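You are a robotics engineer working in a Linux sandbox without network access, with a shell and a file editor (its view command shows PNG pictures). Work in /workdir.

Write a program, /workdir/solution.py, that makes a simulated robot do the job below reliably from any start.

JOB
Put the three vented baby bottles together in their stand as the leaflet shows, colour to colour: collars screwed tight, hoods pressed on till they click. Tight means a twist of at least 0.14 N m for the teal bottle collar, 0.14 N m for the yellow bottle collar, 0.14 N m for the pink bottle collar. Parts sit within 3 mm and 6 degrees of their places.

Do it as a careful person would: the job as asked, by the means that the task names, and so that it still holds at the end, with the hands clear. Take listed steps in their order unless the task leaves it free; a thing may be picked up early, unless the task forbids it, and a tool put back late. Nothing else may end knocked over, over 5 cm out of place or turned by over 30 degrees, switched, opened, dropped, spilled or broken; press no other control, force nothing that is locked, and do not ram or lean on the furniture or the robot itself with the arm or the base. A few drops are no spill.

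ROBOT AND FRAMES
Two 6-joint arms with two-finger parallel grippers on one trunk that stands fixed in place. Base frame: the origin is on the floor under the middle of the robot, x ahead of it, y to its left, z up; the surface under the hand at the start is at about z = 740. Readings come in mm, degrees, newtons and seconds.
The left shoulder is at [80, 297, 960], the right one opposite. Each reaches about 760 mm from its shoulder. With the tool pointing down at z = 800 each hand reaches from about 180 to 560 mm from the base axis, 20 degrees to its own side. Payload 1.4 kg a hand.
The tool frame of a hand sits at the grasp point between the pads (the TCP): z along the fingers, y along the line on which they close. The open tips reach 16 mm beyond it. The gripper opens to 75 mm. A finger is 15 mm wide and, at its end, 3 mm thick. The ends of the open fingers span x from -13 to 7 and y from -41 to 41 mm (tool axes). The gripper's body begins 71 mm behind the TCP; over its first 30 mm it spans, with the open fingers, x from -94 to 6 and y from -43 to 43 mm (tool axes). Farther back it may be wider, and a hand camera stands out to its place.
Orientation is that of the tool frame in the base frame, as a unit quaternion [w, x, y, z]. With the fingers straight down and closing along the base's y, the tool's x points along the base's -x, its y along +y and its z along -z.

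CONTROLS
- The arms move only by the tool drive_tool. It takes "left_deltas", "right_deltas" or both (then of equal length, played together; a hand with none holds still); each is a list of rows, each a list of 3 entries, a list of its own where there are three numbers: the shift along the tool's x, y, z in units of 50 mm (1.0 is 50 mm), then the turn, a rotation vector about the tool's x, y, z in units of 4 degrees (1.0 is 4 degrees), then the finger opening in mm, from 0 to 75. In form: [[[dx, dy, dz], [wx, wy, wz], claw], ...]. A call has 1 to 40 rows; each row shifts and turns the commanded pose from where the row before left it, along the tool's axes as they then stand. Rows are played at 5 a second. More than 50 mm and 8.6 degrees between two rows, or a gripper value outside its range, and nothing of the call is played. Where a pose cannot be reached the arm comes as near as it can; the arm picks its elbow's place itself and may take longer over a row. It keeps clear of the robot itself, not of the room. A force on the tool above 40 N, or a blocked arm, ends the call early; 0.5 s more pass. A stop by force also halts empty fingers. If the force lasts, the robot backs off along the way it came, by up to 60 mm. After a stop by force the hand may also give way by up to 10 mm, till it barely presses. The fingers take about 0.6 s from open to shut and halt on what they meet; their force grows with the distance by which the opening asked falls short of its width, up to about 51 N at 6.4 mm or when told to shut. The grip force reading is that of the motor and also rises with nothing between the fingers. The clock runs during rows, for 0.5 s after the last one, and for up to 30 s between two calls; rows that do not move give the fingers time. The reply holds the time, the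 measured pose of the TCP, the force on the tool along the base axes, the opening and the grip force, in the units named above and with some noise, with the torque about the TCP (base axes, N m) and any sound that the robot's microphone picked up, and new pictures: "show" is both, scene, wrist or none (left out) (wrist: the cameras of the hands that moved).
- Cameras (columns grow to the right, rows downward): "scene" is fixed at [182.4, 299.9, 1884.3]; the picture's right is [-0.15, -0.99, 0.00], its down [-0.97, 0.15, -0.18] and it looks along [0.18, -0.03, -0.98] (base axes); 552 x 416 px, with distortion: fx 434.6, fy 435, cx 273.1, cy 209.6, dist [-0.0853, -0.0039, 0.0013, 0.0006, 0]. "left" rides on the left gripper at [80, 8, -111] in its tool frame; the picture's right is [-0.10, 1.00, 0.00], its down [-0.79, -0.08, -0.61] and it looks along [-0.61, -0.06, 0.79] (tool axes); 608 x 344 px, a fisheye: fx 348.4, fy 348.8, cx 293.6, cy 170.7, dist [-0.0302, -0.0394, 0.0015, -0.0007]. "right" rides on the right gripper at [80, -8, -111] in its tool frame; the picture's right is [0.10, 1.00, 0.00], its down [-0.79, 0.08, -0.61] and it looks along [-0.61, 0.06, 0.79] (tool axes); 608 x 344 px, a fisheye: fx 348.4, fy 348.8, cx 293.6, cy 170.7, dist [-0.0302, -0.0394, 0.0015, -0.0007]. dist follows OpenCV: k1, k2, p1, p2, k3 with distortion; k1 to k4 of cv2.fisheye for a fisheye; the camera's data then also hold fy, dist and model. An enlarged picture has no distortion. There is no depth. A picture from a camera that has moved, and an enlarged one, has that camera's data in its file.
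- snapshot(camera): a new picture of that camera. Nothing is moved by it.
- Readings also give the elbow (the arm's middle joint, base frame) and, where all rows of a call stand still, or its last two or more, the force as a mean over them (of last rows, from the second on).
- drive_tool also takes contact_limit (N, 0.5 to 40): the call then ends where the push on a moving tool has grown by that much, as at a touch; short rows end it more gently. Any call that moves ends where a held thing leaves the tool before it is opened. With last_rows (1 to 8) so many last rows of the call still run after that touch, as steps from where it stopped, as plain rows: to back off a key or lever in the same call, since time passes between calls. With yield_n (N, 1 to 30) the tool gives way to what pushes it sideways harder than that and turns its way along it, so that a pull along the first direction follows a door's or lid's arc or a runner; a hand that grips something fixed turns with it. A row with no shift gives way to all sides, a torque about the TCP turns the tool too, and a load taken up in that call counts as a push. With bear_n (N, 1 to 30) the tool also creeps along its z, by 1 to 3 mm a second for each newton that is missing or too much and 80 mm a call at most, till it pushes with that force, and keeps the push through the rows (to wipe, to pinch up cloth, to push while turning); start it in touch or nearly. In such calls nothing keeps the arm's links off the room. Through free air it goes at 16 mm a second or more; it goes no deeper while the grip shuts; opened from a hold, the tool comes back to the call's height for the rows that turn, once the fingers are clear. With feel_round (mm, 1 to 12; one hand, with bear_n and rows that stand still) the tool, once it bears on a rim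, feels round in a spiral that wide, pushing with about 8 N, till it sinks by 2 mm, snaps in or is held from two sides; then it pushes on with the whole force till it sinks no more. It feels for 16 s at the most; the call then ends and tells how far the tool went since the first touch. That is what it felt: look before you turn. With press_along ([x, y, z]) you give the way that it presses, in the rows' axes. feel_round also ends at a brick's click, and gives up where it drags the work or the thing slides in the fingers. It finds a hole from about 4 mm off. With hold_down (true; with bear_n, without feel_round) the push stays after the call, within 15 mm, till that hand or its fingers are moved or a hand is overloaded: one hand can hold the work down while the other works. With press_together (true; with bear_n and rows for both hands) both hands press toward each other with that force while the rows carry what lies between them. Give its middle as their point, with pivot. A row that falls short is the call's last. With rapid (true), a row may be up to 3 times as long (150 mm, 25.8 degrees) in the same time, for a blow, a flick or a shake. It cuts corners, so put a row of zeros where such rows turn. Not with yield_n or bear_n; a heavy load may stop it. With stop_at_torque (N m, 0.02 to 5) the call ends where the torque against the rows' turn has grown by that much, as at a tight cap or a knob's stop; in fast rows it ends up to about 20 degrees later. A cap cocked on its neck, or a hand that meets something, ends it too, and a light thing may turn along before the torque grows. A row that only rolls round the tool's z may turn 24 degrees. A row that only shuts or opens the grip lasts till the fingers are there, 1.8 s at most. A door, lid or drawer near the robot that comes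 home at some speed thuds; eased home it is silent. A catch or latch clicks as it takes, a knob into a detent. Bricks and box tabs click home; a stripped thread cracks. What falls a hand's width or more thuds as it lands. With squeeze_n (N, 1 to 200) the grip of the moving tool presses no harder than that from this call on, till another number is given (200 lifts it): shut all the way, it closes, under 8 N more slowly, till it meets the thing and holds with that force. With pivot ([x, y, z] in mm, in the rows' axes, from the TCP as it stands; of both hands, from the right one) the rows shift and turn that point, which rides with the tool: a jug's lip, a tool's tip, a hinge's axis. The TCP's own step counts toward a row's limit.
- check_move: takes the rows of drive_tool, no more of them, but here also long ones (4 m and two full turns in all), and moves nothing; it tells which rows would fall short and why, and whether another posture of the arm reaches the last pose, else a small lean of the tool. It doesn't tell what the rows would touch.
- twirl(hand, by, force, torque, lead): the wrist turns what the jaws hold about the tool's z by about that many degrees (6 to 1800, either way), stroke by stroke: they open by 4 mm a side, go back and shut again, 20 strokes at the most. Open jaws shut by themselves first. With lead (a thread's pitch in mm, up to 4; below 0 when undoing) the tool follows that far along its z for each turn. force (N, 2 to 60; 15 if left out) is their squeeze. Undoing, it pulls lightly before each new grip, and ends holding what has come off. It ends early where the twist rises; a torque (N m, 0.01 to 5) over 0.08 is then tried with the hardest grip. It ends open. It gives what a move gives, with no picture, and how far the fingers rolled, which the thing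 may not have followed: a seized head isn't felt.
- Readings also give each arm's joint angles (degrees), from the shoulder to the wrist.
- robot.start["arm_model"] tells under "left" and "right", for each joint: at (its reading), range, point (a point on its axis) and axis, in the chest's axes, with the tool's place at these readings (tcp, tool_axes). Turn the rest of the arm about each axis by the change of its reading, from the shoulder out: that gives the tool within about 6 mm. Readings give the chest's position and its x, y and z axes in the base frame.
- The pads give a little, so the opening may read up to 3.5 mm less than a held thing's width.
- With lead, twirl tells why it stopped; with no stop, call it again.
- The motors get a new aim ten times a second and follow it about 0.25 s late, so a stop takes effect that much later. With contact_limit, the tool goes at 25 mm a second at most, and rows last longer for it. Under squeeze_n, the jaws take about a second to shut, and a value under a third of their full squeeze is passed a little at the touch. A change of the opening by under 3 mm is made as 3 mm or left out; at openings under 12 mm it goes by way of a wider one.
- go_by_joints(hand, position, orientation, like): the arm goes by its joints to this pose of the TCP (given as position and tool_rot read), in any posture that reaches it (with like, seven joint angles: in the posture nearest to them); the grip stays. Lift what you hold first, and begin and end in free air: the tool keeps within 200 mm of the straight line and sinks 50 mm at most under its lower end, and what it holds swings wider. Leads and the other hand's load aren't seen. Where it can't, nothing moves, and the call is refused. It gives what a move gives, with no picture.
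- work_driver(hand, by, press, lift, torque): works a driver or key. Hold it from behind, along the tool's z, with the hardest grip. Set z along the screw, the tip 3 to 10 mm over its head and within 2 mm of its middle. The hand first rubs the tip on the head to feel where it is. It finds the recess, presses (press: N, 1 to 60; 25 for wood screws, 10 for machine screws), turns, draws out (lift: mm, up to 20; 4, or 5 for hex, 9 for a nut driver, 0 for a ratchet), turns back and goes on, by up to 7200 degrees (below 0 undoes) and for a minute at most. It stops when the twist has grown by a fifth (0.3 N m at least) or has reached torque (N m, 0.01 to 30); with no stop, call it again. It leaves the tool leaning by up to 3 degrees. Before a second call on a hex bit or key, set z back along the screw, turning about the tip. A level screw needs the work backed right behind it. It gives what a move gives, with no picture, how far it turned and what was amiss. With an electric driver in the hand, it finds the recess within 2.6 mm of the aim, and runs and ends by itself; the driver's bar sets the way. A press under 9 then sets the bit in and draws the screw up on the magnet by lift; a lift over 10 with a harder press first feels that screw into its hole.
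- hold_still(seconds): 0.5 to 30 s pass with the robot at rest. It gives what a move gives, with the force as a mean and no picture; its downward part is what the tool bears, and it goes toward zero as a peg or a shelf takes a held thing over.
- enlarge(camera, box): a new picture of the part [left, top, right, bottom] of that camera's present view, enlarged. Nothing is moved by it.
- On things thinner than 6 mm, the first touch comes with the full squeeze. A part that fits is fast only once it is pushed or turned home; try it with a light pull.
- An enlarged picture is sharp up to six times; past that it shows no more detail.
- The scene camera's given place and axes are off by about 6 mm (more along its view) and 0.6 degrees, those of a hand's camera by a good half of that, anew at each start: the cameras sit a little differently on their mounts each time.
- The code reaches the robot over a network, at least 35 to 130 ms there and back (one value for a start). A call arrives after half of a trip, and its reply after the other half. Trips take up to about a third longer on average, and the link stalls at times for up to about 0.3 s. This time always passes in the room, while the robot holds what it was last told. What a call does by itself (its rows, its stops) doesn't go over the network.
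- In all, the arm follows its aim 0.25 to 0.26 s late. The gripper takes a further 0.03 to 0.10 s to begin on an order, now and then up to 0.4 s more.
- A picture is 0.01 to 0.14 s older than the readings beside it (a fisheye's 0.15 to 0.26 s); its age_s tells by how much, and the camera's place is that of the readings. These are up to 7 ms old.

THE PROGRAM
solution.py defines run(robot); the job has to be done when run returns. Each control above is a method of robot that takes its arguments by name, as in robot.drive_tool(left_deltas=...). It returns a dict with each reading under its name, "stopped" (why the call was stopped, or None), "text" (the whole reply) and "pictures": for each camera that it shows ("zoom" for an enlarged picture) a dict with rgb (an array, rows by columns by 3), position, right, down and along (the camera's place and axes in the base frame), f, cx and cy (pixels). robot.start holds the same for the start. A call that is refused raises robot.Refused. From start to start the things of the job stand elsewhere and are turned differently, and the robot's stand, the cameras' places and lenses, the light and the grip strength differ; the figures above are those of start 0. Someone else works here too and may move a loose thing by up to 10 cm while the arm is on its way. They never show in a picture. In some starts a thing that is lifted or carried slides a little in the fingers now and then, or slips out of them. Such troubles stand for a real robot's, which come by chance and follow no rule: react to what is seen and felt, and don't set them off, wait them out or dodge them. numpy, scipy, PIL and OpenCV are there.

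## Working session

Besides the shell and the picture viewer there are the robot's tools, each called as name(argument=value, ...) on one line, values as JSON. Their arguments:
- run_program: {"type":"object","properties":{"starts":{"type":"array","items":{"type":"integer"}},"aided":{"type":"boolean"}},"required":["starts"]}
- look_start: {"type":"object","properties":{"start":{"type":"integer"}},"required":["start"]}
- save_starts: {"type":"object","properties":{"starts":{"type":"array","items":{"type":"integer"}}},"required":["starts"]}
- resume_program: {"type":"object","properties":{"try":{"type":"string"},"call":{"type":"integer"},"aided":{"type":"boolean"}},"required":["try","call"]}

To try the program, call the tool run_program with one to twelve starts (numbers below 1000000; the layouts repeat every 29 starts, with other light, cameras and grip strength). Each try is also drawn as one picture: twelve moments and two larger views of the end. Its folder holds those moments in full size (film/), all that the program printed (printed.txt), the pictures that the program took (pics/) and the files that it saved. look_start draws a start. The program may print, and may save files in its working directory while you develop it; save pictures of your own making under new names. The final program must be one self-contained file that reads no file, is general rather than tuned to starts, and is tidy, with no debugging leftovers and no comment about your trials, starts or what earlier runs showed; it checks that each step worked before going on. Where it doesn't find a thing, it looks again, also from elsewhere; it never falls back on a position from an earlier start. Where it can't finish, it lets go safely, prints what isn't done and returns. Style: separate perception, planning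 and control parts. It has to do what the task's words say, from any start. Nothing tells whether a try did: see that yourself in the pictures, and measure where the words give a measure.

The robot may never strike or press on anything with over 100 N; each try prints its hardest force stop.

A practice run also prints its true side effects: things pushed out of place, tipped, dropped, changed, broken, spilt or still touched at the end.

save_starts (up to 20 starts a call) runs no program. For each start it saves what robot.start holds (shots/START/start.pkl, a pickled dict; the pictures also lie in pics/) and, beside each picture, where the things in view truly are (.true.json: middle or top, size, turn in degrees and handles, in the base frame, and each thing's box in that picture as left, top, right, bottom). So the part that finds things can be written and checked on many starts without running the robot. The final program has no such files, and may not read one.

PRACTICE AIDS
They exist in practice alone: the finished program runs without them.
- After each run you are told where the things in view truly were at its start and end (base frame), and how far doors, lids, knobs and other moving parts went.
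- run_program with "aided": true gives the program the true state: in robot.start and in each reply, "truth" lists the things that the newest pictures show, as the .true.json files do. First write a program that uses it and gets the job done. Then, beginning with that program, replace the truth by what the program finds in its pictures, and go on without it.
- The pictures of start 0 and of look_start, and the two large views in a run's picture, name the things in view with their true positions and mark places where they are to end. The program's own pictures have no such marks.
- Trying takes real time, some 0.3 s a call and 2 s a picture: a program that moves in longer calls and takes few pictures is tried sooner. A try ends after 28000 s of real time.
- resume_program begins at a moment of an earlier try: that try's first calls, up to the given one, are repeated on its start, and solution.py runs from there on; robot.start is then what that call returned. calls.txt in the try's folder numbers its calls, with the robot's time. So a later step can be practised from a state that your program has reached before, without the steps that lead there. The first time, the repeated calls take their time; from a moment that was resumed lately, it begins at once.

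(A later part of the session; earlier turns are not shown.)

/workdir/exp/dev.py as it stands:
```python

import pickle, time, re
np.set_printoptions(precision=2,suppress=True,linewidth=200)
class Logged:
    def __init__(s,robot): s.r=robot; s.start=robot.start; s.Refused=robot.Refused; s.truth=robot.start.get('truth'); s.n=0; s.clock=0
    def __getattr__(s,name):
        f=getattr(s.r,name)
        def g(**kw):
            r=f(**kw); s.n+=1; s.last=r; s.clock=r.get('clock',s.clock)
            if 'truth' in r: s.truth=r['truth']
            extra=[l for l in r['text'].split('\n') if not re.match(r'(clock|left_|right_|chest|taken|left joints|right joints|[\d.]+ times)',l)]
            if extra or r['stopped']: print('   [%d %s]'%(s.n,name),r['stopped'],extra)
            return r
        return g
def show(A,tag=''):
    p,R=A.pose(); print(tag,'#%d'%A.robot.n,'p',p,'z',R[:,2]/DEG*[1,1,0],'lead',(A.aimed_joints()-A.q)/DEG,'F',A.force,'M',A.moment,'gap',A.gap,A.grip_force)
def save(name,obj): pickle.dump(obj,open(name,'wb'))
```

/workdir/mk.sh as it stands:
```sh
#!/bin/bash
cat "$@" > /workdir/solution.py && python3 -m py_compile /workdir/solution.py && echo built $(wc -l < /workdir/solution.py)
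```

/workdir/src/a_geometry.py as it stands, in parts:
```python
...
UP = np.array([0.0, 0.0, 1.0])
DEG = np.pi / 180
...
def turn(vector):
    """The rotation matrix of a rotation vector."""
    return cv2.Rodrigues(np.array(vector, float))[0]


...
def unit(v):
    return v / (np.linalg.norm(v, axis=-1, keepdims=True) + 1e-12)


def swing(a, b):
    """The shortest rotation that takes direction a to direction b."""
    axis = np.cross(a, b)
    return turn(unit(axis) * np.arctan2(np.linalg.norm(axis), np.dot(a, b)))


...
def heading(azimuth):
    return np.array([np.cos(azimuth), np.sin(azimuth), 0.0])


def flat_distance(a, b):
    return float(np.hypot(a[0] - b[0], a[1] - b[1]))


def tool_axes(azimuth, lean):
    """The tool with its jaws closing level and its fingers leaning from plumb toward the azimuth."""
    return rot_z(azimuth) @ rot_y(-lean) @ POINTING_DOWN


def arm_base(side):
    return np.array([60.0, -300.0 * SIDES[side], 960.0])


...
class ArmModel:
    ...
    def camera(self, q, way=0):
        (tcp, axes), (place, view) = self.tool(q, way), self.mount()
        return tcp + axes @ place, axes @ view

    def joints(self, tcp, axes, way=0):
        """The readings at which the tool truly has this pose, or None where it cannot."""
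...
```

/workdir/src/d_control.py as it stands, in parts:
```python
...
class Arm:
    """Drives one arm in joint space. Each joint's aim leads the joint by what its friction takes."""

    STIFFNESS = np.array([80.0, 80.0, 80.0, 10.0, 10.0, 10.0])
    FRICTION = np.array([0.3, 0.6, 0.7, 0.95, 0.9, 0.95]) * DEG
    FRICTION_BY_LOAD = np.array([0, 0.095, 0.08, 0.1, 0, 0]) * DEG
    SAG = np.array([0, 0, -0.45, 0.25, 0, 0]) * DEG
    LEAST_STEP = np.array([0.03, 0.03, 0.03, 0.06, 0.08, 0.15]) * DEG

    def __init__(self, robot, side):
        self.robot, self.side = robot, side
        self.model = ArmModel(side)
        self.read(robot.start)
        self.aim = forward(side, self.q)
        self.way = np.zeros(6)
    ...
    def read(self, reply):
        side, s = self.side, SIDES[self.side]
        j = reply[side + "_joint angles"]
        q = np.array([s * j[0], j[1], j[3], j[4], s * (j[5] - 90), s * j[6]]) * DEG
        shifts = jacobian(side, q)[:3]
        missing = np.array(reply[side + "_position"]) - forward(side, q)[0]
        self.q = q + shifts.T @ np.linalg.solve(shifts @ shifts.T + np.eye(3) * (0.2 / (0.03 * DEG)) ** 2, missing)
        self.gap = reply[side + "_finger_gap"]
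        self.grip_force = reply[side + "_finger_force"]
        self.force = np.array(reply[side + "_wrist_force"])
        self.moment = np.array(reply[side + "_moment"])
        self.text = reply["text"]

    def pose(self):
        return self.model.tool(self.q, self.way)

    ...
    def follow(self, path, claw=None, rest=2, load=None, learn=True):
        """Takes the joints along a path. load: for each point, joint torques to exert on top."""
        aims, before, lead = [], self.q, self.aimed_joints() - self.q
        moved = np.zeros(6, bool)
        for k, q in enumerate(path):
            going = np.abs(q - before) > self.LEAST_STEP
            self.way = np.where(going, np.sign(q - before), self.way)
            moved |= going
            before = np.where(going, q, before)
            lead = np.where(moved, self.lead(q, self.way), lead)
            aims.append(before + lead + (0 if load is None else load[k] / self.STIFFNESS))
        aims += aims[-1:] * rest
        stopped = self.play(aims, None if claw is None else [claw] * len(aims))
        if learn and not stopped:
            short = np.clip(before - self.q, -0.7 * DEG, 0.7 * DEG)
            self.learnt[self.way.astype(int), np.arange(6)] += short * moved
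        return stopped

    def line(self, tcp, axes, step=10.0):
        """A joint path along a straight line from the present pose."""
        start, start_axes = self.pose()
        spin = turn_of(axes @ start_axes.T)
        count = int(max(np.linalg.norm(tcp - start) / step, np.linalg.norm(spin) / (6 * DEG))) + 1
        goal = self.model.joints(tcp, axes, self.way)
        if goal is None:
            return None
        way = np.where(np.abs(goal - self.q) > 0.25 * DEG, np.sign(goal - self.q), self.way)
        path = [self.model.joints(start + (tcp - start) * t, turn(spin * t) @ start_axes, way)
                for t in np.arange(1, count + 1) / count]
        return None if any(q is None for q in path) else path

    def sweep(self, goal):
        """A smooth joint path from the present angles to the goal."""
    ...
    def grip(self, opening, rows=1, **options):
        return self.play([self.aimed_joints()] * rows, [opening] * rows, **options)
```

```bash
cd /workdir && python3 - <<'EOF'
s=open('src/d_control.py').read()
s=s.replace("FRICTION = np.array([0.3, 0.6, 0.7, 0.95, 0.9, 0.95]) * DEG","FRICTION = np.array([0.33, 0.45, 1.15, 1.2, 0.92, 0.85]) * DEG")
s=s.replace("np.array([0, 0.095, 0.08, 0.1, 0, 0]) * DEG","np.array([0, 0.13, 0, 0.15, 0, 0]) * DEG")
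s=s.replace("SAG = np.array([0, 0, -0.45, 0.25, 0, 0]) * DEG","SAG = np.array([0, -0.25, 0, -0.1, 0, 0]) * DEG")
s=s.replace("+= short * moved","+= 0.5 * short * moved")
s=s.replace("""                for t in np.arange(1, count + 1) / count]""","""                for t in np.r_[np.arange(1, count), count - 0.5, count - 0.2, count] / count]""")
open('src/d_control.py','w').write(s)
EOF
cat > src/b_vision.py <<'EOF'

# ======================================================================================
# Perception, part 1: pictures, the shapes of the parts, and fitting the one to the other.
# ======================================================================================

class View:
    """A picture and the pose of the camera that took it."""

    def __init__(self, picture):
        self.rgb = picture["rgb"]
        self.size = np.array(self.rgb.shape[1::-1])
        self.focal = np.array([picture["f"], picture.get("fy", picture["f"])])
        self.centre = np.array([picture["cx"], picture["cy"]])
        self.lens, self.distortion = picture.get("model"), picture.get("dist")
        self.eye = np.array(picture["position"], float)
        u, _, v = np.linalg.svd(np.array([picture["right"], picture["down"], picture["along"]]).T)
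        self.axes = u @ v
        self.lab = cv2.cvtColor(self.rgb.astype(np.float32) / 255, cv2.COLOR_RGB2Lab)
        self.hidden = np.zeros(self.rgb.shape[:2], np.float32)
        self._slopes = None

    def project(self, points):
        return self.project_own((np.asarray(points, float) - self.eye) @ self.axes)

    def project_own(self, points):
        """Pixels of points given in the camera's own axes."""
        xy = points[..., :2] / np.maximum(points[..., 2:], 1e-3)
        r2, k = (xy ** 2).sum(-1, keepdims=True), self.distortion
        if self.lens == "fisheye":
            r = np.sqrt(r2) + 1e-9
            t = np.minimum(np.arctan(r), 1.25)
            xy = xy / r * t * (1 + t ** 2 * (k[0] + t ** 2 * (k[1] + t ** 2 * (k[2] + t ** 2 * k[3]))))
        elif self.lens == "radial":
            r2, x, y = np.minimum(r2, 1.5), xy[..., :1], xy[..., 1:]
            xy = xy * (1 + r2 * (k[0] + r2 * (k[1] + r2 * k[4]))) + np.concatenate(
                [2 * k[2] * x * y + k[3] * (r2 + 2 * x * x), k[2] * (r2 + 2 * y * y) + 2 * k[3] * x * y], -1)
        return xy * self.focal + self.centre

    def shows(self, pixels, margin=0):
        return ((pixels >= margin) & (pixels <= self.size - 1 - margin)).all(-1)

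    def clear(self, pixels, margin=0):
        """Whether these pixels are in the picture and not covered by the robot."""
        return self.shows(pixels, margin) & (sample(self.hidden, pixels) < 0.1)

    def pixel_size(self, point):
        return np.linalg.norm(point - self.eye) / self.focal[0]

    def pull(self, points, normals):
        """How far each point's pixel moves along its normal for 1 mm along the three axes."""
        moved = self.project(points[:, None] + 0.01 * np.eye(3)) - self.project(points)[:, None]
        return np.einsum("nij,nj->ni", moved, normals) / 0.01

    def slopes(self):
        if self._slopes is None:
            smooth = cv2.GaussianBlur(self.lab, (0, 0), 1.2)
            self._slopes = cv2.Sobel(smooth, cv2.CV_32F, 1, 0) / 8, cv2.Sobel(smooth, cv2.CV_32F, 0, 1) / 8
        return self._slopes

    def hide(self, corners, margin):
        """Marks the convex body with these corners as covering the picture."""
        between = np.linspace(0, 1, 5)[:, None, None, None]
        points = (corners[:, None] * between + corners[None] * (1 - between)).reshape(-1, 3)
        points = points[(points - self.eye) @ self.axes[:, 2] > 10]
        if len(points):
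            hull = cv2.convexHull(np.clip(self.project(points), -3000, 3000).astype(np.int32))
            cv2.fillConvexPoly(self.hidden, hull, 1.0)
            cv2.polylines(self.hidden, [hull], True, 1.0, 2 * margin + 1)


def sample(image, pixels):
    """The image's values at pixels of any array shape."""
    flat = np.asarray(pixels, np.float32).reshape(-1, 2)
    padded = np.zeros((len(flat) // 1024 + 1, 1024, 2), np.float32)
    padded.reshape(-1, 2)[:len(flat)] = flat
    values = cv2.remap(image, padded, None, cv2.INTER_LINEAR, borderMode=cv2.BORDER_REPLICATE)
    return values.reshape((-1,) + image.shape[2:])[:len(flat)].reshape(pixels.shape[:-1] + image.shape[2:])


INNER, SMOOTH, CREASE = -1, 0, 1


class Shape:
    """A solid of revolution. Its profile runs (radius, height, kind of corner) out, up and in again."""

    def __init__(self, profile):
        profile = np.array(profile, float)
        self.corners, self.kinds = profile[:, :2], profile[:, 2]
        self.radius, self.height = self.corners.max(0)
        self.sides = np.roll(self.corners, -1, 0) - self.corners
        self.normals = unit(self.sides[:, ::-1] * [1, -1])
        section = np.zeros((int(self.height * 4) + 12, int(self.radius * 4) + 12), np.uint8)
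        cv2.fillPoly(section, [np.round((self.corners * 4 + [0, 4]) * 16).astype(np.int32)], 1, shift=4)
        self.section = cv2.erode(section, np.ones((3, 3), np.uint8), borderType=cv2.BORDER_REPLICATE) > 0

    def contains(self, points):
        column = (np.hypot(points[..., 0], points[..., 1]) * 4 + 0.5).astype(int)
        row = (points[..., 2] * 4 + 4.5).astype(int)
        return self.section[np.clip(row, 0, len(self.section) - 1), np.minimum(column, self.section.shape[1] - 1)]

    def edges(self, eye, spacing):
        """Points, tangents and normals of the edges that face the eye, and which of them are outline."""
        away, bearing = np.hypot(eye[0], eye[1]) + 1e-9, np.arctan2(eye[1], eye[0])
        rows = []
        for i, (r, h) in enumerate(self.corners):
            if self.kinds[i] == INNER:
                continue
            count = max(8, int(2 * np.pi * r / spacing))
            angles = (np.arange(count) + 0.5) * 2 * np.pi / count
            below, above = (n[0] * (away * np.cos(angles) - r) + n[1] * (eye[2] - h) > 0
                            for n in (self.normals[i - 1], self.normals[i]))
            keep = (below ^ above) | (below & above & (self.kinds[i] == CREASE))
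            normal = unit(self.normals[i - 1] + self.normals[i])
            rows += [(r, h, a, *normal, 0, 1, 0, outline) for a, outline in zip(angles[keep], (below ^ above)[keep])]
            normal, side = self.normals[i], self.sides[i]
            if self.kinds[(i + 1) % len(self.kinds)] != INNER and normal[0] > 0.05:
                cosine = (normal[0] * r - normal[1] * (eye[2] - h)) / (normal[0] * away)
                count = int(np.linalg.norm(side) / spacing + 0.7) if abs(cosine) < 1 else 0
                rows += [(*(self.corners[i] + side * (k + 0.5) / count), sign * np.arccos(cosine), *normal,
                          side[0], 0, side[1], 1) for k in range(count) for sign in (-1, 1)]
        r, h, angle, normal_out, normal_up, along_out, along_round, along_up, outline = np.array(rows).T[..., None]
        out = np.hstack([np.cos(angle + bearing), np.sin(angle + bearing), 0 * angle])
        tangents = unit(along_out * out + along_round * np.cross(UP, out) + along_up * UP)
        return r * out + h * UP, tangents, normal_out * out + normal_up * UP, outline[:, 0] > 0


SHAPES = {
    "well": Shape([(0, 0, INNER), (31, 0, INNER), (31, 7, CREASE), (31, 31.2, CREASE), (30.2, 32, SMOOTH),
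                   (28.2, 32, SMOOTH), (26.8, 30, CREASE), (26.8, 7, CREASE), (0, 7, INNER)]),
    "bottle": Shape([(0, 0, INNER), (23.1, 0, SMOOTH), (26, 2.8, SMOOTH), (26.05, 74, CREASE), (26.1, 79.5, CREASE),
                     (23.8, 87.1, SMOOTH), (19.4, 92.1, SMOOTH), (19.8, 96.2, SMOOTH), (20, 105, SMOOTH),
                     (19.4, 108, CREASE), (17, 108, CREASE), (17, 92, INNER), (24, 80, INNER), (24, 3, INNER),
                     (0, 3, INNER)]),
    "vent": Shape([(0, 0, INNER), (3.9, 0, SMOOTH), (4, 66, SMOOTH), (18.9, 70.5, SMOOTH), (19.1, 72, CREASE),
                   (13, 72, SMOOTH), (13, 74.6, CREASE), (12, 75.6, SMOOTH), (7, 75.6, SMOOTH), (7, 85.9, CREASE),
                   (6, 87, SMOOTH), (0, 87, INNER)]),
    "teat": Shape([(0, 0, INNER), (19.1, 0, SMOOTH), (19.1, 2, CREASE), (15.2, 2, CREASE), (15.4, 12, SMOOTH),
                   (13.7, 19.1, SMOOTH), (8, 25.2, SMOOTH), (5, 29.9, SMOOTH), (5.7, 35.7, SMOOTH),
                   (4.6, 38.4, SMOOTH), (3.5, 39.8, SMOOTH), (0, 40, INNER)]),
    "collar": Shape([(21, 0, INNER), (24.6, 0, SMOOTH), (24.6, 13.8, CREASE), (22.6, 13.8, SMOOTH),
                     (22.6, 18.8, CREASE), (21.3, 20, SMOOTH), (16, 20.1, CREASE), (16, 17, INNER), (21, 17, INNER)]),
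    "hood": Shape([(0, 0, INNER), (25.2, 0, SMOOTH), (25.1, 21.7, SMOOTH), (23.5, 32, SMOOTH), (18.5, 40.3, SMOOTH),
                   (11.1, 44.4, SMOOTH), (0, 45, INNER)]),
}


class Body:
    """A part with its place: the middle of its foot and the direction of its axis."""

    def __init__(self, kind, colour, foot, axis=UP):
        self.kind, self.colour, self.shape = kind, colour, SHAPES[kind]
        self.foot, self.axis = np.array(foot, float), np.array(axis, float)

    def __repr__(self):
        return f"{self.colour} {self.kind}" if self.colour else self.kind

    def at(self, height):
        return self.foot + self.axis * height

    def middle(self):
        return self.at(self.shape.height / 2)

    def axes(self):
        return swing(UP, self.axis)

    def moved(self, foot, axis=None):
        return Body(self.kind, self.colour, foot, self.axis if axis is None else axis)

    def screens(self, points, eye):
        """Which of the points this body hides from the eye."""
        rays, to_middle = unit(eye - points), self.middle() - points
        bound = np.hypot(self.shape.radius, self.shape.height / 2)
        nearest = (to_middle * rays).sum(1)
        crossing = ((to_middle ** 2).sum(1) - nearest ** 2 < bound ** 2) & (nearest > -bound)
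        if crossing.any():
            steps, axes = nearest[crossing, None] + np.arange(-bound, bound), self.axes()
            trail = ((points[crossing] - self.foot) @ axes)[:, None] + steps[..., None] * (rays[crossing] @ axes)[:, None]
            crossing[crossing] = (self.shape.contains(trail) & (steps > 0.5)).any(1)
        return crossing


class Edges:
    """Points on edges in space, with their pixels and their directions in a view."""

    def __init__(self, view, points, tangents, outward, outline):
        self.points, self.outline = points, outline
        self.pixels = view.project(points)
        self.along = unit(view.project(points + 0.1 * tangents) - self.pixels)
        across = self.along[:, ::-1] * [1, -1]
        flipped = ((view.project(points + 0.1 * outward) - self.pixels) * across).sum(1) < 0
        self.across = np.where(flipped[:, None], -across, across)

    @staticmethod
    def of(view, body, others=(), spacing=4.0):
        """The edges of a body that a view can show, some pixels apart."""
        axes = body.axes()
        points, tangents, outward, outline = body.shape.edges((view.eye - body.foot) @ axes,
                                                              spacing * view.pixel_size(body.middle()))
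        points, tangents, outward = body.foot + points @ axes.T, tangents @ axes.T, outward @ axes.T
        seen = view.clear(view.project(points), 3) & ((points - view.eye) @ view.axes[:, 2] > 20)
        for screen in (body, *others):
            seen[seen] = ~screen.screens(points[seen] + 0.3 * outward[seen], view.eye)
        return Edges(view, points[seen], tangents[seen], outward[seen], outline[seen])

    def __len__(self):
        return len(self.points)

    def match(self, view, reach):
        """For each point, how far off the picture's edge lies (pixels) and how plain that edge is (0 to 1)."""
        steps = np.arange(-reach - 1.5, reach + 1.51, 0.5)
        lines = self.pixels[:, None] + steps[:, None] * self.across[:, None]
        colours = sum(sample(view.lab, lines + k * self.along[:, None]) for k in (-1, 0, 1)) / 3
        slope, steps = np.linalg.norm(colours[:, 4:] - colours[:, :-4], axis=2), steps[2:-2]
        peaks = (slope[:, 1:-1] >= slope[:, :-2]) & (slope[:, 1:-1] > slope[:, 2:])
        merit = peaks * np.sqrt(slope[:, 1:-1]) * np.exp(-0.5 * (steps[1:-1] / reach) ** 2)
        best, each = merit.argmax(1) + 1, np.arange(len(self))
        before, peak, after = slope[each, best - 1], slope[each, best], slope[each, best + 1]
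        offsets = steps[best] + 0.25 * (before - after) / np.minimum(before - 2 * peak + after, -1e-6)
        return np.clip(offsets, -reach, reach), np.clip((peak - 2.5) / 8, 0, 1) * (merit.max(1) > 0)

    def evidence(self, view, pixels):
        """The mean strength (0 to 1) of the picture's edges across these edges, were they at these pixels."""
        slope_x, slope_y = (sample(s, pixels) for s in view.slopes())
        across = np.linalg.norm(slope_x * self.across[:, :1] + slope_y * self.across[:, 1:], axis=-1)
        along = np.linalg.norm(slope_x * self.along[:, :1] + slope_y * self.along[:, 1:], axis=-1)
        weights = np.where(self.outline, 1.0, 0.5)
        return (np.clip(across - along, 0, 4) * view.clear(pixels)) @ weights / (4 * weights.sum())


def robust_step(design, offsets, weights, scale, prior, prior_pull):
    """One outlier-proof least-squares step; returns it and the information that the data gave."""
    step = np.zeros(design.shape[1])
    for _ in range(4):
        trusted = weights / (1 + ((offsets - design @ step) / scale) ** 2)
        information = design.T @ (design * trusted[:, None])
        step = np.linalg.solve(information + prior, design.T @ (trusted * offsets) + prior @ prior_pull)
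    return step, information


class Fit:
    """A body fitted to a view. quality is the share of its outline that the picture bears out."""

    def __init__(self, view, guess, others=(), spread=(3, 3, 3), sway=0.0, reaches=(5, 3, 2, 1.5)):
        self.body, self.quality, self.count = guess.moved(guess.foot), 0.0, 0
        prior = np.diag(1 / np.r_[spread, max(sway, 1e-5), max(sway, 1e-5), max(sway, 1e-5)] ** 2)
        total = np.zeros(6)
        for reach in reaches:
            edges = Edges.of(view, self.body, others)
            if edges.outline.sum() < 8:
                return
            offsets, weights = edges.match(view, reach)
            pull, middle = view.pull(edges.points, edges.across), self.body.middle()
            design = np.hstack([pull, np.cross(edges.points - middle, pull)])
            step, self.information = robust_step(design, offsets, weights * np.where(edges.outline, 1, 0.4),
                                                 reach / 3, prior, -total)
            total += step
            axis = turn(step[3:]) @ self.body.axis
            self.body = guess.moved(middle + step[:3] - axis * guess.shape.height / 2, axis)
        agrees = (np.abs(offsets - design @ step) < 0.8) * np.minimum(2 * weights, 1)
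        self.count, self.quality = int(edges.outline.sum()), float(agrees[edges.outline].mean())


FINGER_OUTLINE = np.array([(7, 23.8, -50.9), (6.8, 16.6, -32.7), (6.9, 10.1, -17.7), (6.6, 7.5, -10.4),
                           (6.7, 2.9, 15.3), (7, 1.8, 15.9), (6, 0, 16.1), (-4.3, 0, 15.9), (-17.6, 0, 1),
                           (-37.4, 1.4, -20.7)])
FINGER_PIECES = [np.array(corners, float) for corners in (
    [(7, 0, 16), (7, 2.8, 16), (-4.3, 0, 16), (7, 7.5, -10), (-27, 0, -10), (7, 0, -10)],
    [(7, 7.5, -10), (-27, 0, -10), (7, 0, -10), (7, 27, -56), (7, 0, -56), (-66, 0, -50)],
    [(8, 28, -54), (8, -50, -62), (-92, -50, -62), (-92, 28, -54), (8, 28, -90), (8, -50, -90)])]


def hide_fingers(view, tcp, axes, gap):
    for side in (-1, 1):
        for piece in FINGER_PIECES:
            view.hide(tcp + ((piece + [0, gap / 2, 0]) * [1, side, 1]) @ axes.T, 3)

EOF
cat >> exp/dev.py <<'EOF'
def overlay(view,bodies,name,scale=1.5):
    im=cv2.resize(view.rgb[...,::-1],None,fx=scale,fy=scale,interpolation=cv2.INTER_CUBIC).copy()
    for b in bodies:
        for u in Edges.of(view,b,[o for o in bodies if o is not b]).pixels: cv2.circle(im,tuple(np.round(((u+.5)*scale-.5)*16).astype(int)),11,(0,0,255),-1,cv2.LINE_AA,4)
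    cv2.imwrite(name,im)
def truth_bodies(tr):
    out=[]
    for t in tr:
        c=np.array(t['centre']); n=t['name']
        if n=='bottle stand':
            for k,col in zip((-1,0,1),('teal','yellow','pink')): out.append(Body('well',col,c-[0,0,16]+k*80*heading(t['yaw']*DEG)))
        else:
            kind='collar' if 'collar' in n else 'hood' if 'hood' in n else 'bottle' if 'bottle' in n else 'vent' if 'vent' in n else 'teat'
            out.append(Body(kind,n.split()[0] if kind not in('vent','teat') else None,c-[0,0,SHAPES[kind].height/2]))
    return out
def near(robot,p,r=45):
    print('   truth:',[(t['name'].split()[-1],t['centre'],'tilt',t['tilt'],'yaw',t['yaw'],t['foot_top_z'],{k:v for k,v in t.items() if k not in('name','centre','tilt','yaw','foot_top_z','size','box')}) for t in robot.truth if flat_distance(t['centre'],p)<r])
EOF
cat > exp/asm.py <<'EOF'
G=np.array([1.,0,10]); HG=dict(bottle=64,vent=83.5,teat=10,collar=9,hood=13); WID=dict(bottle=52,vent=14,teat=31,collar=50,hood=50.5); SQ=dict(bottle=25,vent=15,teat=8,collar=25,hood=20)
def look(A):
    v=View(A.robot.snapshot(camera=A.side)['pictures'][A.side]); v.eye,v.axes=A.model.camera(A.q,A.way); hide_fingers(v,*A.pose(),A.gap); return v
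def goto(A,p,R):
    q=A.model.joints(np.array(p,float),R); A.follow(A.sweep(q))
def azi(A,p): d=p-arm_base(A.side); return np.arctan2(d[1],d[0])
def pick(A,b,lean=0,daz=0):
    R=tool_axes(azi(A,b.foot)+daz,lean); tcp=b.at(HG[b.kind])-R@G; up=b.shape.height-HG[b.kind]+22
    goto(A,[tcp[0],tcp[1],930],R); A.follow(A.line(tcp+[0,0,up+10],R,25),claw=min(75,WID[b.kind]+22)); A.follow(A.line(tcp+[0,0,up],R,5))
    v=look(A); f=Fit(v,b); print('pick',b,'seen',f.body.foot-b.foot,f.quality); b=f.body; tcp=b.at(HG[b.kind])-R@G
    A.follow(A.line(tcp+[0,0,10],R,7)); A.follow(A.line(tcp+[0,0,3],R,3)); A.follow(A.line(tcp,R,3)); print('  err',A.pose()[0]-tcp)
    A.grip(WID[b.kind]+6); A.grip(0,2,squeeze_n=SQ[b.kind]); show(A,'gripped'); p,R2=A.pose(); held=(R2.T@(b.foot-p),R2.T@UP)
    A.follow(A.line(p+[0,0,25],R,8)); v=look(A); p,R2=A.pose(); f=Fit(v,b.moved(p+R2@held[0],R2@held[1]),sway=4*DEG); overlay(v,[f.body],f'o_{A.robot.n}_held.png')
    h2=(R2.T@(f.body.foot-p),R2.T@f.body.axis); print('  in hand',held[0],held[1]/DEG,'->',h2[0],h2[1]/DEG,f.quality); near(A.robot,p)
    A.follow(A.line([p[0],p[1],950],R,30)); return b,h2
def hold_pose(A,held,foot,R):
    R=swing(R@held[1],UP)@R; return foot-R@held[0],R
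def hover(A,b,held,target,stack,seat_h,clear,lean=0,daz=0):
    R=tool_axes(azi(A,target.foot)+daz,lean); tcp,R=hold_pose(A,held,target.at(seat_h+clear),R)
    goto(A,[tcp[0],tcp[1],max(950,tcp[2]+10)],R); A.follow(A.line(tcp+[0,0,8],R,20)); A.follow(A.line(tcp,R,4))
    v=look(A); p,R2=A.pose(); g=b.moved(p+R2@held[0],R2@held[1]); f=Fit(v,g,[target]+stack,sway=2*DEG); t=Fit(v,target,[f.body]+stack)
    overlay(v,[f.body,t.body]+stack,f'o_{A.robot.n}_hover.png'); print('hover held',f.body.foot-g.foot,f.body.axis/DEG,f.quality,'target',t.body.foot-target.foot,t.quality)
    held=(R2.T@(f.body.foot-p),R2.T@f.body.axis); tcp,R=hold_pose(A,held,t.body.at(seat_h),R)
    return tcp,R,held
def lower(A,tcp,R,hs):
    for h in hs: A.follow(A.line(tcp+[0,0,h],R,3),learn=h>2); print('  h',h,'err',A.pose()[0]-tcp-[0,0,h],'F',A.force)
def release(A,w):
    A.grip(min(75,w),2); p,R=A.pose(); A.follow(A.line(p+[0,0,15],R,5)); A.follow(A.line([p[0],p[1],950],R,30)); A.robot.snapshot(camera='scene'); near(A.robot,p)
def ck(robot,name,**kw):
    for a in kw['arms']: a.robot=None
    save(f'ck_{name}.pkl',kw); print('CHECKPOINT',name,robot.n)
    for a in kw['arms']: a.robot=robot
def load(robot,path):
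    kw=pickle.load(open(path,'rb'))
    for a in kw['arms']: a.robot=robot
    return kw
EOF
cat > exp/e5.py <<'EOF'
def run(robot):
    robot=Logged(robot); E=pickle.load(open('/workdir/tmp/err0.pkl','rb'))
    A=Arm(robot,'left'); B=Arm(robot,'right'); A.model.errors=E['left']; B.model.errors=E['right']
    B.follow(B.sweep(np.array([0,-20,125,60,0,0])*DEG))
    T=truth_bodies(robot.truth); get=lambda k,p: min((b for b in T if b.kind==k),key=lambda b:flat_distance(b.foot,p))
    well=get('well',(444,245))
    b,held=pick(A,get('bottle',(299,465)))
    tcp,R,held=hover(A,b,held,well,[],7,35); lower(A,tcp,R,(29,20,5,0,-4)); release(A,64)
    bottle=b.moved(well.at(7),UP)
    def exhibit(name):
        goto(A,[400,150,940],tool_axes(-25*DEG,0)); goto(B,[340,-60,870],tool_axes(65*DEG,58*DEG))
        c=look(B).project(A.pose()[0]-[0,0,20]); robot.enlarge(camera='right',box=[int(c[0]-55),max(0,int(c[1]-55)),int(c[0]+55),int(c[1]+55)]); print('exhibit',name,robot.n)
        B.follow(B.sweep(np.array([0,-20,125,60,0,0])*DEG))
    b,held=pick(A,get('vent',(335,330))); exhibit('vent')
    tcp,R,held=hover(A,b,held,bottle,[well],108-70.5,78); lower(A,tcp,R,(40,12,5,1,-2)); release(A,30)
    vent=b.moved(bottle.at(108-70.5),UP)
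    b,held=pick(A,get('teat',(329,170))); exhibit('teat')
    tcp,R,held=hover(A,b,held,vent,[bottle,well],72,24); lower(A,tcp,R,(17,6,2,0,-2)); release(A,46)
    teat=b.moved(vent.at(72),UP)
    b,held=pick(A,get('collar',(385,6))); exhibit('collar')
    ck(robot,'collar',arms=[A,B],b=b,held=held,teat=teat,vent=vent,bottle=bottle,well=well,T=T)
    tcp,R,held=hover(A,b,held,teat,[vent,bottle,well],0,45); lower(A,tcp,R,(25,8,2,-2,-6,-10,-14)); look(A); near(robot,tcp)
EOF
./mk.sh src/a_geometry.py src/b_vision.py src/d_control.py exp/dev.py exp/asm.py exp/e5.py
```

```text
built 666
```

run_program(starts=[0], aided=true)

```text
start 0: the program crashed; ended at 75 s after 43 calls; force stops 0; side effects: fb vent3 is still touched; picture: runs/008_start0/film.png
truly, at the start (base frame, mm): bottle stand middle [444.0, 245.0, 756.0], turned 85.0 degrees; teal vented bottle middle [423.0, 639.0, 794.0], turned 60.0 degrees; vent tube middle [626.0, 656.0, 783.0], turned 173.0 degrees; latex teat middle [300.0, 27.0, 760.0], turned 37.0 degrees; yellow vented bottle middle [299.0, 465.0, 794.0], turned 74.0 degrees; vent tube middle [582.0, 455.0, 783.0], turned 102.0 degrees; latex teat middle [329.0, 170.0, 760.0], turned -167.0 degrees; pink vented bottle middle [424.0, 497.0, 794.0], turned -78.0 degrees; vent tube middle [335.0, 330.0, 783.0], turned -121.0 degrees; latex teat middle [255.0, 128.0, 760.0], turned 61.0 degrees; teal bottle collar middle [252.0, -136.0, 750.0], turned -161.0 degrees; teal teat hood middle [594.0, 290.0, 762.0], turned -146.0 degrees; yellow bottle collar middle [385.0, 6.0, 750.0], turned -10.0 degrees; yellow teat hood middle [650.0, 23.0, 762.0], turned 76.0 degrees; pink bottle collar middle [436.0, -94.0, 750.0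], turned -128.0 degrees; pink teat hood middle [570.0, 56.0, 762.0], turned -10.0 degrees
truly, at the end (base frame, mm): bottle stand middle [444.0, 245.0, 756.0], turned 85.0 degrees; teal vented bottle middle [423.0, 639.0, 794.0], turned 60.0 degrees; vent tube middle [626.0, 656.0, 783.0], turned 173.0 degrees; latex teat middle [300.0, 27.0, 760.0], turned 37.0 degrees; yellow vented bottle middle [444.0, 246.0, 802.0], turned 31.0 degrees; vent tube middle [582.0, 455.0, 783.0], turned 102.0 degrees; latex teat middle [329.0, 170.0, 760.0], turned -167.0 degrees; pink vented bottle middle [424.0, 497.0, 794.0], turned -78.0 degrees; vent tube middle [404.0, 150.0, 889.0], turned -152.0 degrees; latex teat middle [255.0, 128.0, 760.0], turned 61.0 degrees; teal bottle collar middle [252.0, -136.0, 750.0], turned -161.0 degrees; teal teat hood middle [594.0, 290.0, 762.0], turned -146.0 degrees; yellow bottle collar middle [385.0, 6.0, 750.0], turned -10.0 degrees; yellow teat hood middle [650.0, 23.0, 762.0], turned 76.0 degrees; pink bottle collar middle [436.0, -94.0, 750.0], turned -128.0 degrees; pink teat hood middle [570.0, 56.0, 762.0], turned -10.0 degrees
tle seen [-0.53  0.19  0.48] 0.8646407723426819
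  err [-0.45 -0.29 -0.25]
gripped #10 p [298.46 465.14 813.72] z [-0.11 -0.17 -0.  ] lead [ 0.24  1.14  0.68 -1.11  0.79  0.78] F [1.  0.7 3.6] M [0.08 0.07 0.01] gap 51.0 23.9
  in hand [-0.28  0.13 73.24] [  0.19  -0.07 -57.3 ] -> [ 0.19  0.39 73.14] [  0.32  -0.12 -57.29] 0.8650506734848022
   truth: [('bottle', [298.0, 464.0, 818.0], 'tilt', 0, 'yaw', 74.0, [764.0, 873.0], {})]
hover held [-0.16  0.03 -0.  ] [ 0.15  0.21 57.3 ] 0.8651517033576965 target [ 0.59  1.2  -0.02] 0.9322034120559692
  h 29 err [ 0.41 -1.67  0.76] F [-0.2  0.6  2.2]
  h 20 err [ 0.27 -0.66  0.11] F [ 0.6 -1.2  0.9]
  h 5 err [-0.85 -0.4   0.24] F [ 0.7 -0.5  1.9]
  h 0 err [-1.02 -0.33  0.93] F [-0.6 -1.   4.7]
  h -4 err [-1.05 -0.27  4.83] F [-0.4 -0.7  6.8]
   truth: [('stand', [444.0, 245.0, 756.0], 'tilt', 0, 'yaw', 85.0, [740.0, 772.0], {}), ('bottle', [444.0, 246.0, 802.0], 'tilt', 0, 'yaw', 31.0, [748.0, 856.0], {})]
pick vent seen [-0.91 -0.26  3.58] 0.7257049679756165
  err [-0.31  0.09 -0.28]
gripped #35 p [333.76 330.   834.82] z [-0.13  0.14 -0.  ] lead [-0.04  1.03  0.52 -0.97 -0.39  0.88] F [0.6 0.5 4.8] M [-0.02  0.01  0.04] gap 13.0 13.4
  in hand [-0.49 -0.53 91.74] [  0.11   0.15 -57.3 ] -> [-2.93 -0.61 92.81] [  1.64   0.71 -57.27] 0.7849196195602417
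   truth: [('tube', [337.0, 331.0, 809.0], 'tilt', 1, 'yaw', -121.0, [765.0, 852.0], {})]
exhibit vent 42
Traceback (most recent call last):
  File "solution.py", line 659, in run
    tcp,R,held=hover(A,b,held,bottle,[well],108-70.5,78); lower(A,tcp,R,(40,12,5,1,-2)); release(A,30)
               ~~~~~^^^^^^^^^^^^^^^^^^^^^^^^^^^^^^^^^^^^
  File "solution.py", line 628, in hover
    goto(A,[tcp[0],tcp[1],max(950,tcp[2]+10)],R); A.follow(A.line(tcp+[0,0,8],R,20)); A.follow(A.line(tcp,R,4))
    ~~~~^^^^^^^^^^^^^^^^^^^^^^^^^^^^^^^^^^^^^^^^
  File "solution.py", line 613, in goto
    q=A.model.joints(np.array(p,float),R); A.follow(A.sweep(q))
                                                    ~~~~~~~^^^
  File "solution.py", line 565, in sweep
    ends = [forward(self.side, self.q + (goal - self.q) * t) for t in np.linspace(0, 1, 7)]
                                         ~~~~~^~~~~~~~
TypeError: unsupported operand type(s) for -: 'NoneType' and 'float'
```

```bash
cd /workdir && ls && wc -l src/*.py exp/*.py && cat src/a_geometry.py
```

```text
__pycache__
exp
mk.sh
mont.py
pics
runs
shots
solution.py
src
start0
tmp
tr.py
  188 src/a_geometry.py
  276 src/b_vision.py
  110 src/d_control.py
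   36 exp/asm.py
   68 exp/base.py
   34 exp/dev.py
   23 exp/e1.py
   42 exp/e2.py
   26 exp/e3.py
   20 exp/e4.py
   22 exp/e5.py
  133 exp/vis.py
  978 total
import copy
import itertools

import cv2
import numpy as np
from scipy.spatial.transform import Rotation

# ======================================================================================
# Geometry: rotations and the arms' kinematics. Lengths are in mm, angles in radians.
# ======================================================================================

TABLE = 740.0
UP = np.array([0.0, 0.0, 1.0])
DEG = np.pi / 180
SIDES = {"left": -1, "right": 1}
POINTING_DOWN = np.diag([-1.0, 1.0, -1.0])
UPPER_ARM = 264.0
FOREARM = np.array([245.0, 0.0, 60.0])
WRIST_LINK = 74.0
WRIST_TO_TCP = np.array([44.0, 0.0, 166.3])
JOINT_LOW = np.array([-110, -70, 27, -83, -80, -112]) * DEG
JOINT_HIGH = np.array([110, 110, 165, 84, 80, 112]) * DEG


def rot_x(a):
    c, s = np.cos(a), np.sin(a)
    return np.array([[1, 0, 0], [0, c, -s], [0, s, c]])


def rot_y(a):
    c, s = np.cos(a), np.sin(a)
    return np.array([[c, 0, s], [0, 1, 0], [-s, 0, c]])


def rot_z(a):
    c, s = np.cos(a), np.sin(a)
    return np.array([[c, -s, 0], [s, c, 0], [0, 0, 1]])


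def turn(vector):
    """The rotation matrix of a rotation vector."""
    return cv2.Rodrigues(np.array(vector, float))[0]


def turn_of(matrix):
    """The rotation vector of a rotation matrix."""
    return Rotation.from_matrix(matrix).as_rotvec()


def unit(v):
    return v / (np.linalg.norm(v, axis=-1, keepdims=True) + 1e-12)


def swing(a, b):
    """The shortest rotation that takes direction a to direction b."""
    axis = np.cross(a, b)
    return turn(unit(axis) * np.arctan2(np.linalg.norm(axis), np.dot(a, b)))


def angle_between(a, b):
    return np.arctan2(np.linalg.norm(np.cross(a, b)), np.dot(a, b))


def heading(azimuth):
    return np.array([np.cos(azimuth), np.sin(azimuth), 0.0])


def flat_distance(a, b):
    return float(np.hypot(a[0] - b[0], a[1] - b[1]))


def tool_axes(azimuth, lean):
    """The tool with its jaws closing level and its fingers leaning from plumb toward the azimuth."""
    return rot_z(azimuth) @ rot_y(-lean) @ POINTING_DOWN


def arm_base(side):
    return np.array([60.0, -300.0 * SIDES[side], 960.0])


def skeleton(side, q):
    """Shoulder, elbow, pitch joint, wrist point, TCP and tool axes of the ideal arm."""
    plane = rot_z(q[0])
    shoulder = arm_base(side) + plane[:, 0] * 20
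    elbow = shoulder + plane @ rot_y(q[1])[:, 2] * UPPER_ARM
    pitch_joint = elbow + plane @ rot_y(q[1] + q[2] - np.pi / 2) @ FOREARM
    link = plane @ rot_y(q[1] + q[2] + q[3] - np.pi)
    wrist = pitch_joint - link[:, 2] * WRIST_LINK
    axes = link @ rot_x(-q[4]) @ rot_z(-q[5]) @ POINTING_DOWN
    return shoulder, elbow, pitch_joint, wrist, wrist + axes @ WRIST_TO_TCP, axes


def forward(side, q):
    return skeleton(side, q)[4:]


def inverse(side, tcp, axes):
    """Joint angles of the ideal arm with its elbow up, or None beyond its reach."""
    wrist = tcp - axes @ WRIST_TO_TCP - arm_base(side)
    azimuth = np.arctan2(wrist[1], wrist[0])
    plane = rot_z(azimuth)
    hand = plane.T @ axes @ POINTING_DOWN
    pitch = np.arctan2(hand[0, 2], hand[2, 2])
    sway = np.arcsin(np.clip(hand[1, 2], -1, 1))
    rolled = rot_x(sway) @ rot_y(-pitch) @ hand
    joint = plane.T @ wrist + rot_y(pitch)[:, 2] * WRIST_LINK - [20, 0, 0]
    span = np.hypot(joint[0], joint[2])
    cosine = (UPPER_ARM ** 2 + span ** 2 - FOREARM @ FOREARM) / (2 * UPPER_ARM * span)
    if abs(cosine) > 1:
        return None
    shoulder = np.arctan2(joint[0], joint[2]) - np.arccos(cosine)
    forearm = joint - rot_y(shoulder)[:, 2] * UPPER_ARM
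    elbow = np.arctan2(-forearm[2], forearm[0]) + np.arctan2(FOREARM[2], FOREARM[0]) + np.pi / 2 - shoulder
    return np.array([azimuth, shoulder, elbow, pitch + np.pi - shoulder - elbow, sway,
                     -np.arctan2(rolled[1, 0], rolled[0, 0])])


def jacobian(side, q, point=None):
    """How a point riding with the tool (rows 0-2) and the tool's turn (rows 3-5) follow the joints."""
    shoulder, elbow, pitch_joint, wrist, tcp, axes = skeleton(side, q)
    across = rot_z(q[0])[:, 1]
    sway_axis = -(rot_z(q[0]) @ rot_y(q[1] + q[2] + q[3] - np.pi))[:, 0]
    joint_axes = np.array([UP, across, across, across, sway_axis, axes[:, 2]])
    pivots = np.array([arm_base(side), shoulder, elbow, pitch_joint, wrist, wrist])
    return np.vstack([np.cross(joint_axes, (tcp if point is None else point) - pivots).T, joint_axes.T])


def weight_torques(side, q):
    """Roughly the torque (N m) with which the arm's own weight loads each joint."""
    shoulder, elbow, pitch_joint, wrist, _, axes = skeleton(side, q)
    masses = np.array([1.5, 1.0, 0.45, 1.1])
    centres = np.array([(shoulder + elbow) / 2, (elbow + pitch_joint) / 2, wrist, wrist + 70 * axes[:, 2]])
    out, across = rot_z(q[0])[:, 0], rot_z(q[0])[:, 1]
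    torques = np.zeros(6)
    for k, pivot in enumerate((shoulder, elbow, pitch_joint)):
        torques[k + 1] = masses[k:] @ ((centres[k:] - pivot) @ out)
    torques[4] = masses[3] * ((centres[3] - wrist) @ across) * np.cos(q[1] + q[2] + q[3] - np.pi)
    return torques * 9.81e-3


class ArmModel:
    """Where an arm and its camera truly are for given motor readings.

    The errors: 6 joint offsets, 4 flexes under weight, 6 plays, the base's shift (3) and tilt (2),
    and the camera mount's shift (3) and turn (3).
    """

    OFFSET, FLEX, PLAY = slice(0, 6), slice(6, 10), slice(10, 16)
    SHIFT, TILT, MOUNT = slice(16, 19), slice(19, 21), slice(21, 27)
    EXPECTED = np.r_[np.zeros(6), np.array([0, 0, 0.25, 1.4]) * DEG,
                     np.array([0.11, 0.08, 0.02, 0.04, 0.18, 0.07]) * DEG, 0, 0, 0, 0, -0.4 * DEG, np.zeros(6)]
    SPREAD = np.r_[np.array([1.5, 1.5, 1.5, 3, 3, 3, 0.06, 0.1, 0.4, 0.8]) * DEG, np.full(6, 0.06 * DEG),
                   12, 12, 5, 0.7 * DEG, 0.7 * DEG, 4, 3, 4, np.full(3, 0.4 * DEG)]

    def __init__(self, side, errors=None):
        self.side = side
        self.errors = self.EXPECTED.copy() if errors is None else errors
        s = SIDES[side]
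        u, _, v = np.linalg.svd(np.array([[0.098 * s, 0.995, 0], [-0.787, 0.078 * s, -0.612],
                                          [-0.609, 0.06 * s, 0.791]]).T)
        self.nominal_mount = np.array([80.5, -8.0 * s, -111.0]), u @ v

    def bend(self, q, way):
        e = self.errors
        return e[self.OFFSET] + np.r_[0, e[self.FLEX], 0] * weight_torques(self.side, q) - e[self.PLAY] * way

    def mount(self):
        e = self.errors[self.MOUNT]
        return self.nominal_mount[0] + e[:3], turn(e[3:]) @ self.nominal_mount[1]

    def tool(self, q, way=0):
        tcp, axes = forward(self.side, q + self.bend(q, way))
        base, tilt = arm_base(self.side), turn(np.r_[self.errors[self.TILT], 0])
        return base + self.errors[self.SHIFT] + tilt @ (tcp - base), tilt @ axes

    def camera(self, q, way=0):
        (tcp, axes), (place, view) = self.tool(q, way), self.mount()
        return tcp + axes @ place, axes @ view

    def joints(self, tcp, axes, way=0):
        """The readings at which the tool truly has this pose, or None where it cannot."""
        base, tilt = arm_base(self.side), turn(np.r_[self.errors[self.TILT], 0])
        q = inverse(self.side, base + tilt.T @ (tcp - base - self.errors[self.SHIFT]), tilt.T @ axes)
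        if q is None:
            return None
        q = q - self.bend(q - self.errors[self.OFFSET], way)
        return q if (q > JOINT_LOW).all() and (q < JOINT_HIGH).all() else None
```

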